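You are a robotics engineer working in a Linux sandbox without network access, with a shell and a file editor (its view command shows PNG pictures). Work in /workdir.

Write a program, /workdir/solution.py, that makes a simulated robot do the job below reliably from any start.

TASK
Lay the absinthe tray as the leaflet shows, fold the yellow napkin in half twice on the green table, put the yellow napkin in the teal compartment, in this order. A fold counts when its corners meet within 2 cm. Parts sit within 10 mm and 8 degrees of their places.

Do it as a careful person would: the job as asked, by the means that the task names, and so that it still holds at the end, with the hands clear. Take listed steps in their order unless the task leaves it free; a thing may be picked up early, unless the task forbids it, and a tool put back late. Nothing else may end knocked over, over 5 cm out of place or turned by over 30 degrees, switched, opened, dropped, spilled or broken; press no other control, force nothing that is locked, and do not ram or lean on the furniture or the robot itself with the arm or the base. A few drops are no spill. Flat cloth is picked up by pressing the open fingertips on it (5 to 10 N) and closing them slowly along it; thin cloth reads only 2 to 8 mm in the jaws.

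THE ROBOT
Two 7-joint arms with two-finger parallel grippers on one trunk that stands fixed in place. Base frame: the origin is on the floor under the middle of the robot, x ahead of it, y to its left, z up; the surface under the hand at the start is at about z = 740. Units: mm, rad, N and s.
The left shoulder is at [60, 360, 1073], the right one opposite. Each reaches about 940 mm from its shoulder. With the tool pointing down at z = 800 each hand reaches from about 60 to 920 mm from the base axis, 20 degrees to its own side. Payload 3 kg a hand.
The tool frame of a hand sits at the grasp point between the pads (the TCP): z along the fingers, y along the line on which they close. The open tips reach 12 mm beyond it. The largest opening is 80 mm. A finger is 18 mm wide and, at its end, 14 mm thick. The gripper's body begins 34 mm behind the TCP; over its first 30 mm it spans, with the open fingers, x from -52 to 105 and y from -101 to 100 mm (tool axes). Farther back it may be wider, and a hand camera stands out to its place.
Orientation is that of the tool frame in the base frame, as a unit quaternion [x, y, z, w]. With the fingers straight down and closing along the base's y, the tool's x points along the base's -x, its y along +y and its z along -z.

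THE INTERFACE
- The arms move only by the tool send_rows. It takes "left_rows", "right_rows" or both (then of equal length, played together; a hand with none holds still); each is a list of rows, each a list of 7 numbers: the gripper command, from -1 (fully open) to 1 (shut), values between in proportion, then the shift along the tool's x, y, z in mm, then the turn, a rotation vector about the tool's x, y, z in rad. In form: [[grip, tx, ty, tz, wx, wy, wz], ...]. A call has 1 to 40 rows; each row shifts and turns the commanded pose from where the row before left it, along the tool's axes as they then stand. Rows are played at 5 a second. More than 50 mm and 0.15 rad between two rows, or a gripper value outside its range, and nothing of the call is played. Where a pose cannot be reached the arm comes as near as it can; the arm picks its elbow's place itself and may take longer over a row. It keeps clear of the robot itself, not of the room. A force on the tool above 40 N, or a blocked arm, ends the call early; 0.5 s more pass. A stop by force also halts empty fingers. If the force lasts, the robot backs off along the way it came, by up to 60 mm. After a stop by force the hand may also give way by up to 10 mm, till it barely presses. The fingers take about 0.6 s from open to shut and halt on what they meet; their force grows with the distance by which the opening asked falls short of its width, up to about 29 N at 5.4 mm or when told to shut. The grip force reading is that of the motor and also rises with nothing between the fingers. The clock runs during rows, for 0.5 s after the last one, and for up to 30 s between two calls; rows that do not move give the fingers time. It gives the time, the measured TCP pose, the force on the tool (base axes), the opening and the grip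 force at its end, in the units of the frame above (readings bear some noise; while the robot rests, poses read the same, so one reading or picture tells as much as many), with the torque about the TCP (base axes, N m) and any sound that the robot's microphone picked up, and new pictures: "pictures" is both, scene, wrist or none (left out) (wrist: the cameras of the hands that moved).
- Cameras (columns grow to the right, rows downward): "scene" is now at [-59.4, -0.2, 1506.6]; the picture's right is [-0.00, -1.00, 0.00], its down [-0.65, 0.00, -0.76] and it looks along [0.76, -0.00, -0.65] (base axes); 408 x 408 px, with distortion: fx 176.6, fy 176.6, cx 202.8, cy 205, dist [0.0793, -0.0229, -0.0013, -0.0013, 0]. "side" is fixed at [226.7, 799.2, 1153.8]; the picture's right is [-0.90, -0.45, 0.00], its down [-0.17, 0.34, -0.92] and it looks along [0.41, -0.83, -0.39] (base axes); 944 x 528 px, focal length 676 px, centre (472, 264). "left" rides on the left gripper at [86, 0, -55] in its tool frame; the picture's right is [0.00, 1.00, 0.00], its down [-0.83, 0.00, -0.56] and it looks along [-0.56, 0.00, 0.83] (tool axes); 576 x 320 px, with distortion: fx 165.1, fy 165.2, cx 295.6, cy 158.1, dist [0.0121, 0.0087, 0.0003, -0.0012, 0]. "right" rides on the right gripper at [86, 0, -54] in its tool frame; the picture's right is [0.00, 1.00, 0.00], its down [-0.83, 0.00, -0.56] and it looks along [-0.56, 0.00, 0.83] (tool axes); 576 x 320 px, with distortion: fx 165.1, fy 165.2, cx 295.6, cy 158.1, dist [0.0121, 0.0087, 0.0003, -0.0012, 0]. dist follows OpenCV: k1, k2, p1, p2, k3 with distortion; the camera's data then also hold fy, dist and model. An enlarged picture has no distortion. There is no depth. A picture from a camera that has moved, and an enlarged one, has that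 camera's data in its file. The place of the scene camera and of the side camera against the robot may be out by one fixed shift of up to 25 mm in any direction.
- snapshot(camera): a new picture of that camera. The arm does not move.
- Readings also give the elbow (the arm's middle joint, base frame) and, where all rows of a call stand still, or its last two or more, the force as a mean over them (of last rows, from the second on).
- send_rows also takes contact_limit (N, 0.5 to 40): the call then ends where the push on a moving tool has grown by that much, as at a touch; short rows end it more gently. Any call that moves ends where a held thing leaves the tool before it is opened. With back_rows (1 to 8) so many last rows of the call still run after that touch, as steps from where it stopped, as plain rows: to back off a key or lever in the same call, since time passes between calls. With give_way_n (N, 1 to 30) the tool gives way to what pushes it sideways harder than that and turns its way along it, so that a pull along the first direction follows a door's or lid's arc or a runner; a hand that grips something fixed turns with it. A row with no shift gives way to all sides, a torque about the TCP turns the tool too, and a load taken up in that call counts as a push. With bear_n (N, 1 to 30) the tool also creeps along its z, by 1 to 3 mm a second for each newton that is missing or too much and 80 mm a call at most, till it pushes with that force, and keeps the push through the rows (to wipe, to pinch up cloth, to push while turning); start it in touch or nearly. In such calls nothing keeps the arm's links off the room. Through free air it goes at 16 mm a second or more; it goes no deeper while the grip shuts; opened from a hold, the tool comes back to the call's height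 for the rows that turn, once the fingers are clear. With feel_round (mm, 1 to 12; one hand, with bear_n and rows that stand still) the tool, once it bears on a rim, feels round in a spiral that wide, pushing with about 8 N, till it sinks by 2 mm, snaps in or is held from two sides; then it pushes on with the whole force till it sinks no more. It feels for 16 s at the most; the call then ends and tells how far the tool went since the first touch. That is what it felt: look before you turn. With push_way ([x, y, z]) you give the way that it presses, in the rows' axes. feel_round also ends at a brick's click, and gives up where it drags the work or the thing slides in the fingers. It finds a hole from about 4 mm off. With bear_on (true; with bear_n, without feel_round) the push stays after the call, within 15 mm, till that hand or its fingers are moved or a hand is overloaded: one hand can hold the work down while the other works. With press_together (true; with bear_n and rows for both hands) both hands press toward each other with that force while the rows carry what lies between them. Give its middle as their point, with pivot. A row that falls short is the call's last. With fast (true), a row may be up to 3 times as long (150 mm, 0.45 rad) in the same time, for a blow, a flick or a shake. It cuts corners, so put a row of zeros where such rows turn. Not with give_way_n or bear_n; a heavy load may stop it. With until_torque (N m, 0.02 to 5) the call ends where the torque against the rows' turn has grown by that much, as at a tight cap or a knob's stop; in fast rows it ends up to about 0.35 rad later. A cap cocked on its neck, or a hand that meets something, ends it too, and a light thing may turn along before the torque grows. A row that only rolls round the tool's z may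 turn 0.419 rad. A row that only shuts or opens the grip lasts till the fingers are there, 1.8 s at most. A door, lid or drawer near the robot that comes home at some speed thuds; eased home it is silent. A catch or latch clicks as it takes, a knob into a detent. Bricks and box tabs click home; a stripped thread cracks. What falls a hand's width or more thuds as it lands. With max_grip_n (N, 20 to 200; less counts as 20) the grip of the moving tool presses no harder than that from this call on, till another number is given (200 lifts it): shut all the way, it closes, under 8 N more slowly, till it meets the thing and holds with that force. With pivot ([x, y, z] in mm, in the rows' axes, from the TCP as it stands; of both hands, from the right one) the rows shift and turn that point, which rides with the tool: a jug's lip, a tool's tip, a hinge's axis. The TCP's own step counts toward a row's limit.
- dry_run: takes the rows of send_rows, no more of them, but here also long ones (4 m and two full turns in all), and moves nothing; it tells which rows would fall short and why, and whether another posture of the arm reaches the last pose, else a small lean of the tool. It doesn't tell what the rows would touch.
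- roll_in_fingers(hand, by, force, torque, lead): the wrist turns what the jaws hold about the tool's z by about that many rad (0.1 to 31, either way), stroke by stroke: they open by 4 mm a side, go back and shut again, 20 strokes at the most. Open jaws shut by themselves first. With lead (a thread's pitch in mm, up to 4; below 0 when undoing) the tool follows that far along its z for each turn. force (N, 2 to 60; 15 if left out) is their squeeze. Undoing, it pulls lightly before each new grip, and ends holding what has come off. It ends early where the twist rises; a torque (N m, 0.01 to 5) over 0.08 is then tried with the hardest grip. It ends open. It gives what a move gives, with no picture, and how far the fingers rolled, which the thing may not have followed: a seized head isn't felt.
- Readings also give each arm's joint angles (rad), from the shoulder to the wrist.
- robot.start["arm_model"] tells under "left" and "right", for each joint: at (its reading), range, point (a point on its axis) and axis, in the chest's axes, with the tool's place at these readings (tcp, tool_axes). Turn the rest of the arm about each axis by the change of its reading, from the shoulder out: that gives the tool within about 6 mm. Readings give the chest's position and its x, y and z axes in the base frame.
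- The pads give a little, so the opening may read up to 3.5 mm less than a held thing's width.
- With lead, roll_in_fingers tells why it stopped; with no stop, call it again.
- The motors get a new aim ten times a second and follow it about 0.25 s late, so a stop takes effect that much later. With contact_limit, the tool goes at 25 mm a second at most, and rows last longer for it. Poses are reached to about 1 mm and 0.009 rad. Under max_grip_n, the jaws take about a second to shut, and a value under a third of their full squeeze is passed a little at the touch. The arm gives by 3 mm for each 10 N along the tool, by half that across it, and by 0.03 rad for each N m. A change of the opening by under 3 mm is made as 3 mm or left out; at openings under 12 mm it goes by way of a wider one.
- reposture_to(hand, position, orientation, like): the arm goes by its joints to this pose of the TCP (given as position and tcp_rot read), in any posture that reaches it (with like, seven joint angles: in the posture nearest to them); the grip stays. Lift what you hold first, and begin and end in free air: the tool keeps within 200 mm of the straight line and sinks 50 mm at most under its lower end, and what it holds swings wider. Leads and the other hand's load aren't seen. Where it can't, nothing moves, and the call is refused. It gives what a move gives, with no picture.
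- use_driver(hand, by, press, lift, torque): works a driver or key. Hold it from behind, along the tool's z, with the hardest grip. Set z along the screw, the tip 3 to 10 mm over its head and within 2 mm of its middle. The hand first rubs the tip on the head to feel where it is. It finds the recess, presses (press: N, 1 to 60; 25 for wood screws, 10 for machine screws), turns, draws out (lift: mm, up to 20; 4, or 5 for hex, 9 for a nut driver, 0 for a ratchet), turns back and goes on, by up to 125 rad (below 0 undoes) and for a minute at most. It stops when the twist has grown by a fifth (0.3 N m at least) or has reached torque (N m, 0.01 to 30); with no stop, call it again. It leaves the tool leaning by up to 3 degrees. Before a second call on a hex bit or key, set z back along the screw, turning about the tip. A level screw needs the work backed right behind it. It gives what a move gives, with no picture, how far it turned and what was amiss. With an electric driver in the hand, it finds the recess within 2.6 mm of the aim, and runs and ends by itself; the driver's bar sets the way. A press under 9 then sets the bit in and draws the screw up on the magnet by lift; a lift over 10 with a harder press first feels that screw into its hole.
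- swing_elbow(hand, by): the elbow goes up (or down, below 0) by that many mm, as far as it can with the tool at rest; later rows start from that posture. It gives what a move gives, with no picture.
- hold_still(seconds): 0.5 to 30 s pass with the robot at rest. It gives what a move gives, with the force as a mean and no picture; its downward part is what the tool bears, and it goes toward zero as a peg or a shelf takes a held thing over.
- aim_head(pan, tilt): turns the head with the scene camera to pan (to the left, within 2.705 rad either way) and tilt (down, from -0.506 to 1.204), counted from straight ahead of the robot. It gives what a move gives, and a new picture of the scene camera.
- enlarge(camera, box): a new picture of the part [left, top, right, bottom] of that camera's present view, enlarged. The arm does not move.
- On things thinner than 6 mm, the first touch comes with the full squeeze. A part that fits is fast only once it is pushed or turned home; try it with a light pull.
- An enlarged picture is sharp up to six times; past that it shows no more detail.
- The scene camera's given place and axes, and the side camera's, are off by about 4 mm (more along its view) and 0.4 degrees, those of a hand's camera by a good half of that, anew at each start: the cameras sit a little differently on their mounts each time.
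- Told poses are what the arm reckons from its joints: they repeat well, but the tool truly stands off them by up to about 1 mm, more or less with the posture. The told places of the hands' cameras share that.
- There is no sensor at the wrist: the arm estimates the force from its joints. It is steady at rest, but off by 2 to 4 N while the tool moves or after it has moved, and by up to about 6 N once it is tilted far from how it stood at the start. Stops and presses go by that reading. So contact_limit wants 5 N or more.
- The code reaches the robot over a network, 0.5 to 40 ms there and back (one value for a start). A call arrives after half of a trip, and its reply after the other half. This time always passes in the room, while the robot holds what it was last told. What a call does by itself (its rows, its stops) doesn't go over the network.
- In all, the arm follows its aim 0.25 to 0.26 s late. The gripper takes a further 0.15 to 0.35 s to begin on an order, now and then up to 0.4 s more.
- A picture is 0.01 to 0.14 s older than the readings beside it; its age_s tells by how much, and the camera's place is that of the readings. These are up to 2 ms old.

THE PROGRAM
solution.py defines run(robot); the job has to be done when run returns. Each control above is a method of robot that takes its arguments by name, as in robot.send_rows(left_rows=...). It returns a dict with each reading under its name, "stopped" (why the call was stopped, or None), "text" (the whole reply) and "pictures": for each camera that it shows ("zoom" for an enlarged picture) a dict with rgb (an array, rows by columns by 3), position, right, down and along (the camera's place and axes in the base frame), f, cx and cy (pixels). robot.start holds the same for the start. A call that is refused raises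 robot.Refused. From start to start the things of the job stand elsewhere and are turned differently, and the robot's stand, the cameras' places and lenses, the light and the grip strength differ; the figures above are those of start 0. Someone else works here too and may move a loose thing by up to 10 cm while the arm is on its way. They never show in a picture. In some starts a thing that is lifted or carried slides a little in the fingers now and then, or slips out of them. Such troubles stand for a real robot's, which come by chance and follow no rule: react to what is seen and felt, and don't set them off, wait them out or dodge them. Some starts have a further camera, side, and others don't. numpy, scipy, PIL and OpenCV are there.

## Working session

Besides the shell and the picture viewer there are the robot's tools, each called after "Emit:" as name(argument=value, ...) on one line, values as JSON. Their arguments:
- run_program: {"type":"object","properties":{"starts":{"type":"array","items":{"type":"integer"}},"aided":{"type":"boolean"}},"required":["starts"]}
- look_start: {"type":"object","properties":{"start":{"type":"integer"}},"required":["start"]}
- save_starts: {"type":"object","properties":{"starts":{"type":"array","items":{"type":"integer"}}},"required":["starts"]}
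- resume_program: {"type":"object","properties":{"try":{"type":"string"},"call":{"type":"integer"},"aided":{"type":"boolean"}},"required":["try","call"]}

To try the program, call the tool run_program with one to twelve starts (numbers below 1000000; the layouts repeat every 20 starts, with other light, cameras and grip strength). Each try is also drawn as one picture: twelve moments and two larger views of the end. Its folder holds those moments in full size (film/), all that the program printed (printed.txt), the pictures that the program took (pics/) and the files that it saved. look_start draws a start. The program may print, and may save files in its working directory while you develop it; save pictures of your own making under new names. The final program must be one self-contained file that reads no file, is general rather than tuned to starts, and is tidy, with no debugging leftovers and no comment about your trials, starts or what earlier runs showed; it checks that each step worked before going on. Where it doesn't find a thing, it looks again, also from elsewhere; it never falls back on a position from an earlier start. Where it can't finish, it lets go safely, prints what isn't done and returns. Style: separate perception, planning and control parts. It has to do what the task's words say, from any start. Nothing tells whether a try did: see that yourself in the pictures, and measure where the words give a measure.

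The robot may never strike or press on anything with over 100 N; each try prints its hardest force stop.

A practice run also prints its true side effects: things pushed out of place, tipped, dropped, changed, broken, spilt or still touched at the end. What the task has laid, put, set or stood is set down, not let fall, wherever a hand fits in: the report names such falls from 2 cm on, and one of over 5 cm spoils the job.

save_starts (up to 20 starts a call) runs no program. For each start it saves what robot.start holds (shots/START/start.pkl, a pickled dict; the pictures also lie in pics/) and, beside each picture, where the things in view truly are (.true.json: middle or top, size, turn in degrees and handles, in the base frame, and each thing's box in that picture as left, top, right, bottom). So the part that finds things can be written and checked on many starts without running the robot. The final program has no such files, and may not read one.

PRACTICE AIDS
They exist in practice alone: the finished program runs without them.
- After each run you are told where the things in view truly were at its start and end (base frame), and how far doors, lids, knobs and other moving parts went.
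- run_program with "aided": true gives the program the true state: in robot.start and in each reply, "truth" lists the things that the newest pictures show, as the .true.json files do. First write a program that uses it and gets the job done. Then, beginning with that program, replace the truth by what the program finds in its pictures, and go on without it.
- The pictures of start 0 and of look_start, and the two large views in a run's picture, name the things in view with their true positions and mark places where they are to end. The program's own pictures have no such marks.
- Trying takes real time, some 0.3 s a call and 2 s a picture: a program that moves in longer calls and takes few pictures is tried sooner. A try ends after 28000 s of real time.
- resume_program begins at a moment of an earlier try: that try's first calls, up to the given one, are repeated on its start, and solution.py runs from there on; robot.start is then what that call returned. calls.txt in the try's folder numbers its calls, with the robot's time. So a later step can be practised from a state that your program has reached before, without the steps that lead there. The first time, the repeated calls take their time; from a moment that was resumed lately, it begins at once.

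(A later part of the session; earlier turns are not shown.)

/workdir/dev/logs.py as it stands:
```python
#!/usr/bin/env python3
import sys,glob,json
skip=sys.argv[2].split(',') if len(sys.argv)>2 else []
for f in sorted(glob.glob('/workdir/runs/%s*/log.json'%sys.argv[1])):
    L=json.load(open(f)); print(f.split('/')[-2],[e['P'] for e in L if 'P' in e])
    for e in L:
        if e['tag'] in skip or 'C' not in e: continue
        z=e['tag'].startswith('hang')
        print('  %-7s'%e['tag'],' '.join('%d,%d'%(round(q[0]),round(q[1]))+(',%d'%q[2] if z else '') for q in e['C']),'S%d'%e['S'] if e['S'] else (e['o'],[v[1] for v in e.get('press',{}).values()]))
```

Emit:
run_program(starts=[4,24,44,64,84,104], aided=true)

```text
start 4: the program ran to its end; ended at 116 s after 67 calls; force stops 0; side effects: none; picture: runs/032_start4/film.png
truly, at the start (base frame, mm): walnut serving tray middle [656.0, -367.0, 751.0], turned -104.0 degrees; corked water carafe middle [804.0, 340.0, 794.0], turned -155.0 degrees; green-rimmed saucer middle [481.0, 226.0, 749.0], turned 16.0 degrees; absinthe glass middle [694.0, 286.0, 803.0], turned -21.0 degrees; slotted spoon middle [551.0, 387.0, 760.0], turned 178.0 degrees; sugar cube middle [593.0, 309.0, 748.0], turned 170.0 degrees; yellow napkin middle [616.0, 4.0, 740.0], its own corners [[453.0, 154.0, 741.0], [466.0, -148.0, 741.0], [770.0, -140.0, 741.0], [756.0, 162.0, 741.0]], 100% lying open; green table top [770.0, 0.0, 740.0], turned -90.0 degrees; teal compartment top [592.0, -351.0, 746.0], turned -104.0 degrees; spoon rest middle [570.0, 386.0, 749.0], turned -92.0 degrees; leaflet middle [883.0, 65.0, 873.0], turned -88.0 degrees
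truly, at the end (base frame, mm): walnut serving tray middle [656.0, -367.0, 751.0], turned -104.0 degrees; corked water carafe middle [804.0, 340.0, 794.0], turned -155.0 degrees; green-rimmed saucer middle [481.0, 226.0, 749.0], turned 16.0 degrees; absinthe glass middle [694.0, 286.0, 803.0], turned -21.0 degrees; slotted spoon middle [551.0, 387.0, 760.0], turned 178.0 degrees; sugar cube middle [593.0, 309.0, 748.0], turned 170.0 degrees; yellow napkin middle [577.0, -348.0, 755.0], its own corners [[670.0, -278.0, 747.0], [614.0, -276.0, 749.0], [627.0, -268.0, 748.0], [644.0, -268.0, 747.0]], 27% lying open; green table top [770.0, 0.0, 740.0], turned -90.0 degrees; teal compartment top [592.0, -351.0, 746.0], turned -104.0 degrees; spoon rest middle [570.0, 386.0, 749.0], turned -92.0 degrees
STOP stopped in row 15 (right hand): the held thing left the tool; the commanded pose is now th

start 24: the program ran to its end; ended at 145 s after 81 calls; force stops 0; side effects: none; picture: runs/032_start24/film.png
truly, at the start (base frame, mm): walnut serving tray middle [656.0, -367.0, 751.0], turned -104.0 degrees; corked water carafe middle [804.0, 340.0, 794.0], turned -155.0 degrees; green-rimmed saucer middle [481.0, 226.0, 749.0], turned 16.0 degrees; absinthe glass middle [694.0, 286.0, 803.0], turned -21.0 degrees; slotted spoon middle [551.0, 387.0, 760.0], turned 178.0 degrees; sugar cube middle [593.0, 308.0, 748.0], turned 170.0 degrees; yellow napkin middle [616.0, 4.0, 740.0], its own corners [[453.0, 154.0, 741.0], [466.0, -148.0, 741.0], [770.0, -141.0, 741.0], [756.0, 162.0, 741.0]], 100% lying open; green table top [770.0, 0.0, 740.0], turned -90.0 degrees; teal compartment top [591.0, -351.0, 746.0], turned -104.0 degrees; spoon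 rest middle [570.0, 386.0, 749.0], turned -92.0 degrees; leaflet middle [883.0, 65.0, 873.0], turned -88.0 degrees
truly, at the end (base frame, mm): walnut serving tray middle [656.0, -367.0, 751.0], turned -104.0 degrees; corked water carafe middle [804.0, 340.0, 794.0], turned -155.0 degrees; green-rimmed saucer middle [481.0, 226.0, 749.0], turned 16.0 degrees; absinthe glass middle [694.0, 286.0, 803.0], turned -21.0 degrees; slotted spoon middle [551.0, 387.0, 760.0], turned 178.0 degrees; sugar cube middle [593.0, 308.0, 748.0], turned 170.0 degrees; yellow napkin middle [764.0, -50.0, 768.0], its own corners [[624.0, -82.0, 741.0], [734.0, 47.0, 751.0], [786.0, 29.0, 765.0], [757.0, -46.0, 804.0]], 32% lying open; green table top [770.0, 0.0, 740.0], turned -90.0 degrees; teal compartment top [591.0, -351.0, 746.0], turned -104.0 degrees; spoon rest middle [570.0, 386.0, 749.0], turned -92.0 degrees

start 44: the program ran to its end; ended at 131 s after 66 calls; force stops 0; side effects: none; picture: runs/032_start44/film.png
truly, at the start (base frame, mm): walnut serving tray middle [656.0, -367.0, 751.0], turned -104.0 degrees; corked water carafe middle [804.0, 340.0, 794.0], turned -155.0 degrees; green-rimmed saucer middle [481.0, 226.0, 749.0], turned 16.0 degrees; absinthe glass middle [694.0, 286.0, 803.0], turned -21.0 degrees; slotted spoon middle [551.0, 387.0, 760.0], turned 178.0 degrees; sugar cube middle [593.0, 308.0, 748.0], turned 170.0 degrees; yellow napkin middle [616.0, 4.0, 740.0], its own corners [[453.0, 154.0, 741.0], [466.0, -148.0, 741.0], [770.0, -141.0, 741.0], [756.0, 162.0, 741.0]], 100% lying open; green table top [770.0, 0.0, 740.0], turned -90.0 degrees; teal compartment top [591.0, -351.0, 746.0], turned -104.0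 degrees; spoon rest middle [570.0, 386.0, 749.0], turned -92.0 degrees
truly, at the end (base frame, mm): walnut serving tray middle [655.0, -368.0, 751.0], turned -103.0 degrees; corked water carafe middle [804.0, 340.0, 794.0], turned -155.0 degrees; green-rimmed saucer middle [481.0, 226.0, 749.0], turned 16.0 degrees; absinthe glass middle [694.0, 286.0, 803.0], turned -21.0 degrees; slotted spoon middle [551.0, 387.0, 760.0], turned 178.0 degrees; sugar cube middle [593.0, 308.0, 748.0], turned 170.0 degrees; yellow napkin middle [559.0, -355.0, 755.0], its own corners [[626.0, -278.0, 747.0], [579.0, -250.0, 747.0], [567.0, -256.0, 747.0], [591.0, -290.0, 747.0]], 29% lying open; green table top [770.0, 0.0, 740.0], turned -90.0 degrees; teal compartment top [590.0, -353.0, 746.0], turned -103.0 degrees; spoon rest middle [570.0, 386.0, 749.0], turned -92.0 degrees

start 64: the program ran to its end; ended at 113 s after 66 calls; force stops 0; side effects: none; picture: runs/032_start64/film.png
truly, at the start (base frame, mm): walnut serving tray middle [656.0, -367.0, 751.0], turned -104.0 degrees; corked water carafe middle [804.0, 340.0, 794.0], turned -155.0 degrees; green-rimmed saucer middle [481.0, 226.0, 749.0], turned 16.0 degrees; absinthe glass middle [694.0, 286.0, 803.0], turned -21.0 degrees; slotted spoon middle [551.0, 387.0, 760.0], turned 178.0 degrees; sugar cube middle [593.0, 308.0, 748.0], turned 170.0 degrees; yellow napkin middle [616.0, 4.0, 740.0], its own corners [[453.0, 154.0, 741.0], [466.0, -148.0, 741.0], [770.0, -141.0, 741.0], [756.0, 162.0, 741.0]], 100% lying open; green table top [770.0, 0.0, 740.0], turned -90.0 degrees; teal compartment top [591.0, -351.0, 746.0], turned -104.0 degrees; spoon rest middle [570.0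, 386.0, 749.0], turned -92.0 degrees; leaflet middle [883.0, 65.0, 873.0], turned -88.0 degrees
truly, at the end (base frame, mm): walnut serving tray middle [654.0, -368.0, 751.0], turned -103.0 degrees; corked water carafe middle [804.0, 340.0, 794.0], turned -155.0 degrees; green-rimmed saucer middle [481.0, 226.0, 749.0], turned 16.0 degrees; absinthe glass middle [694.0, 286.0, 803.0], turned -21.0 degrees; slotted spoon middle [551.0, 387.0, 760.0], turned 178.0 degrees; sugar cube middle [593.0, 308.0, 748.0], turned 170.0 degrees; yellow napkin middle [585.0, -369.0, 753.0], its own corners [[672.0, -308.0, 747.0], [646.0, -296.0, 750.0], [642.0, -298.0, 749.0], [655.0, -303.0, 747.0]], 26% lying open; green table top [770.0, 0.0, 740.0], turned -90.0 degrees; teal compartment top [590.0, -353.0, 746.0], turned -103.0 degrees; spoon rest middle [570.0, 386.0, 749.0], turned -92.0 degrees

start 84: the program ran to its end; ended at 144 s after 81 calls; force stops 0; side effects: none; picture: runs/032_start84/film.png
truly, at the start (base frame, mm): walnut serving tray middle [656.0, -367.0, 751.0], turned -104.0 degrees; corked water carafe middle [804.0, 340.0, 794.0], turned -155.0 degrees; green-rimmed saucer middle [481.0, 226.0, 749.0], turned 16.0 degrees; absinthe glass middle [694.0, 286.0, 803.0], turned -21.0 degrees; slotted spoon middle [551.0, 387.0, 760.0], turned 178.0 degrees; sugar cube middle [593.0, 308.0, 748.0], turned 170.0 degrees; yellow napkin middle [616.0, 4.0, 740.0], its own corners [[453.0, 154.0, 741.0], [466.0, -148.0, 741.0], [770.0, -141.0, 741.0], [756.0, 162.0, 741.0]], 100% lying open; green table top [770.0, 0.0, 740.0], turned -90.0 degrees; teal compartment top [591.0, -351.0, 746.0], turned -104.0 degrees;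 spoon rest middle [570.0, 386.0, 749.0], turned -92.0 degrees; leaflet middle [883.0, 65.0, 873.0], turned -88.0 degrees
truly, at the end (base frame, mm): walnut serving tray middle [656.0, -367.0, 751.0], turned -104.0 degrees; corked water carafe middle [804.0, 340.0, 794.0], turned -155.0 degrees; green-rimmed saucer middle [481.0, 226.0, 749.0], turned 16.0 degrees; absinthe glass middle [694.0, 286.0, 803.0], turned -21.0 degrees; slotted spoon middle [551.0, 387.0, 760.0], turned 178.0 degrees; sugar cube middle [593.0, 308.0, 748.0], turned 170.0 degrees; yellow napkin middle [638.0, 35.0, 746.0], its own corners [[574.0, 103.0, 741.0], [532.0, 30.0, 748.0], [532.0, 26.0, 750.0], [574.0, 79.0, 741.0]], 33% lying open; green table top [770.0, 0.0, 740.0], turned -90.0 degrees; teal compartment top [591.0, -351.0, 746.0], turned -104.0 degrees; spoon rest middle [570.0, 386.0, 749.0], turned -92.0 degrees

start 104: the program ran to its end; ended at 122 s after 66 calls; force stops 0; side effects: none; picture: runs/032_start104/film.png
truly, at the start (base frame, mm): walnut serving tray middle [656.0, -367.0, 751.0], turned -104.0 degrees; corked water carafe middle [804.0, 340.0, 794.0], turned -155.0 degrees; green-rimmed saucer middle [481.0, 226.0, 749.0], turned 16.0 degrees; absinthe glass middle [694.0, 286.0, 803.0], turned -21.0 degrees; slotted spoon middle [551.0, 387.0, 760.0], turned 178.0 degrees; sugar cube middle [593.0, 308.0, 748.0], turned 170.0 degrees; yellow napkin middle [616.0, 4.0, 740.0], its own corners [[453.0, 154.0, 741.0], [466.0, -148.0, 741.0], [770.0, -141.0, 741.0], [756.0, 162.0, 741.0]], 100% lying open; green table top [770.0, 0.0, 740.0], turned -90.0 degrees; teal compartment top [591.0, -351.0, 746.0], turned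 -104.0 degrees; leaflet middle [883.0, 65.0, 873.0], turned -88.0 degrees; spoon rest middle [570.0, 386.0, 749.0], turned -92.0 degrees
truly, at the end (base frame, mm): walnut serving tray middle [656.0, -367.0, 751.0], turned -104.0 degrees; corked water carafe middle [804.0, 340.0, 794.0], turned -155.0 degrees; green-rimmed saucer middle [481.0, 226.0, 749.0], turned 16.0 degrees; absinthe glass middle [694.0, 286.0, 803.0], turned -21.0 degrees; slotted spoon middle [551.0, 387.0, 760.0], turned 178.0 degrees; sugar cube middle [593.0, 308.0, 748.0], turned 170.0 degrees; yellow napkin middle [565.0, -354.0, 761.0], its own corners [[612.0, -272.0, 747.0], [609.0, -277.0, 750.0], [603.0, -261.0, 747.0], [604.0, -265.0, 747.0]], 22% lying open; green table top [770.0, 0.0, 740.0], turned -90.0 degrees; teal compartment top [591.0, -351.0, 746.0], turned -104.0 degrees; spoon rest middle [570.0, 386.0, 749.0], turned -92.0 degrees
```

```bash
cd /workdir; dev/logs.py 032 f1,lay,hang
```

```text
032_start104 [0, [8.1, [-0.0, -2.4]]]
  shut    -28,-14 29,-3 30,-5 -29,-13 ([3.3, 2.2], [6.6, 4.5])
  free    9,2 -6,-6 -4,-2 2,6 S17
  drag0   -6,3 2,6 3,-6 2,-3 S13
  drag1   -4,6 6,4 -1,-8 -1,-3 S13
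  drag2   0,6 6,6 -4,-8 -2,-4 S17
  in      0,6 6,6 -4,-8 -1,-5 S17
032_start24 [5, [8.9, [1.6, -2.8]], [[754.6, 5.0], 3.1, False], [[755.5, 4.5], 2.0, False]]
  shut    -30,-15 28,-5 32,-9 -31,-13 ([3.9, 2.7], [6.6, 2.7])
  free    10,-9 -5,-1 -4,4 -1,6 S19
  clamp   16,-11 -5,0 -6,6 -5,5 S27
  hang2   39,-32,-107 -42,17,107 -43,24,108 47,-8,-107 S237
  air     64,-6 -71,-12 -66,0 73,19 S146
  clamp   30,59 -16,-68 -26,-51 13,61 S135
  hang2   -3,117,-72 24,-35,-58 -13,-97,-6 -8,16,136 S232
  air     5,122 43,-43 -2,-74 -45,-6 S197
032_start4 [3, [7.4, [1.3, -2.4]]]
  shut    -29,-16 29,-6 30,-8 -33,-16 ([3.4, 2.5], [7.2, 4.0])
  free    10,-9 -6,1 -2,3 -2,5 S18
  drag0   -18,-2 6,7 8,-2 4,-3 S26
  drag1   -18,13 14,0 8,-9 -4,-3 S34
  drag2   -12,29 18,-19 2,-12 -7,2 S56
  in      -14,29 17,-18 3,-12 -7,2 S56
032_start44 [1, [9.1, [1.1, -2.3]], [[755.1, 5.2], 6.4, False]]
  shut    -27,-15 26,0 28,-3 -29,-16 ([4.3, 1.7], [9.6, 2.3])
  free    18,-9 -18,-3 -20,9 20,4 S41
  drag0   -23,5 13,-15 20,-8 -11,18 S44
  drag1   -24,24 5,-24 15,-21 4,21 S60
  drag2   -16,34 -5,-21 6,-26 15,13 S63
  in      -13,34 -8,-20 4,-27 17,13 S63
032_start64 [4, [5.4, [0.8, -0.0]], [[754.9, 2.7], 4.9, False]]
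  shut    -30,-14 28,-6 31,-9 -31,-14 ([3.4, 2.7], [6.9, 1.6])
  free    5,-4 -5,0 -4,0 4,3 S11
  drag0   -7,2 3,-4 2,-2 2,4 S12
  drag1   -8,8 3,-7 4,-4 1,3 S18
  drag2   -7,19 1,-10 5,-11 0,2 S32
  in      -5,19 0,-9 4,-12 1,2 S31
032_start84 [2, [7.5, [-0.3, -3.2]], [[755.2, 4.7], 2.7, False], [[754.6, 4.8], 0.0, False]]
  shut    -28,-13 31,-5 31,-8 -31,-13 ([4.0, 2.9], [8.3, 5.3])
  free    6,-8 -7,1 -4,2 5,5 S15
  clamp   17,-10 -13,5 -13,4 9,1 S34
  hang2   61,-29,-108 -60,19,109 -60,19,108 58,-8,-108 S253
  air     -27,-42 27,30 23,30 -23,-18 S90
  clamp   7,-48 -25,35 20,38 -1,-25 S89
  hang2   -6,-47,-5 10,33,4 9,39,6 -13,-24,-5 S88
  air     -8,-48 12,34 10,38 -14,-25 S88
```

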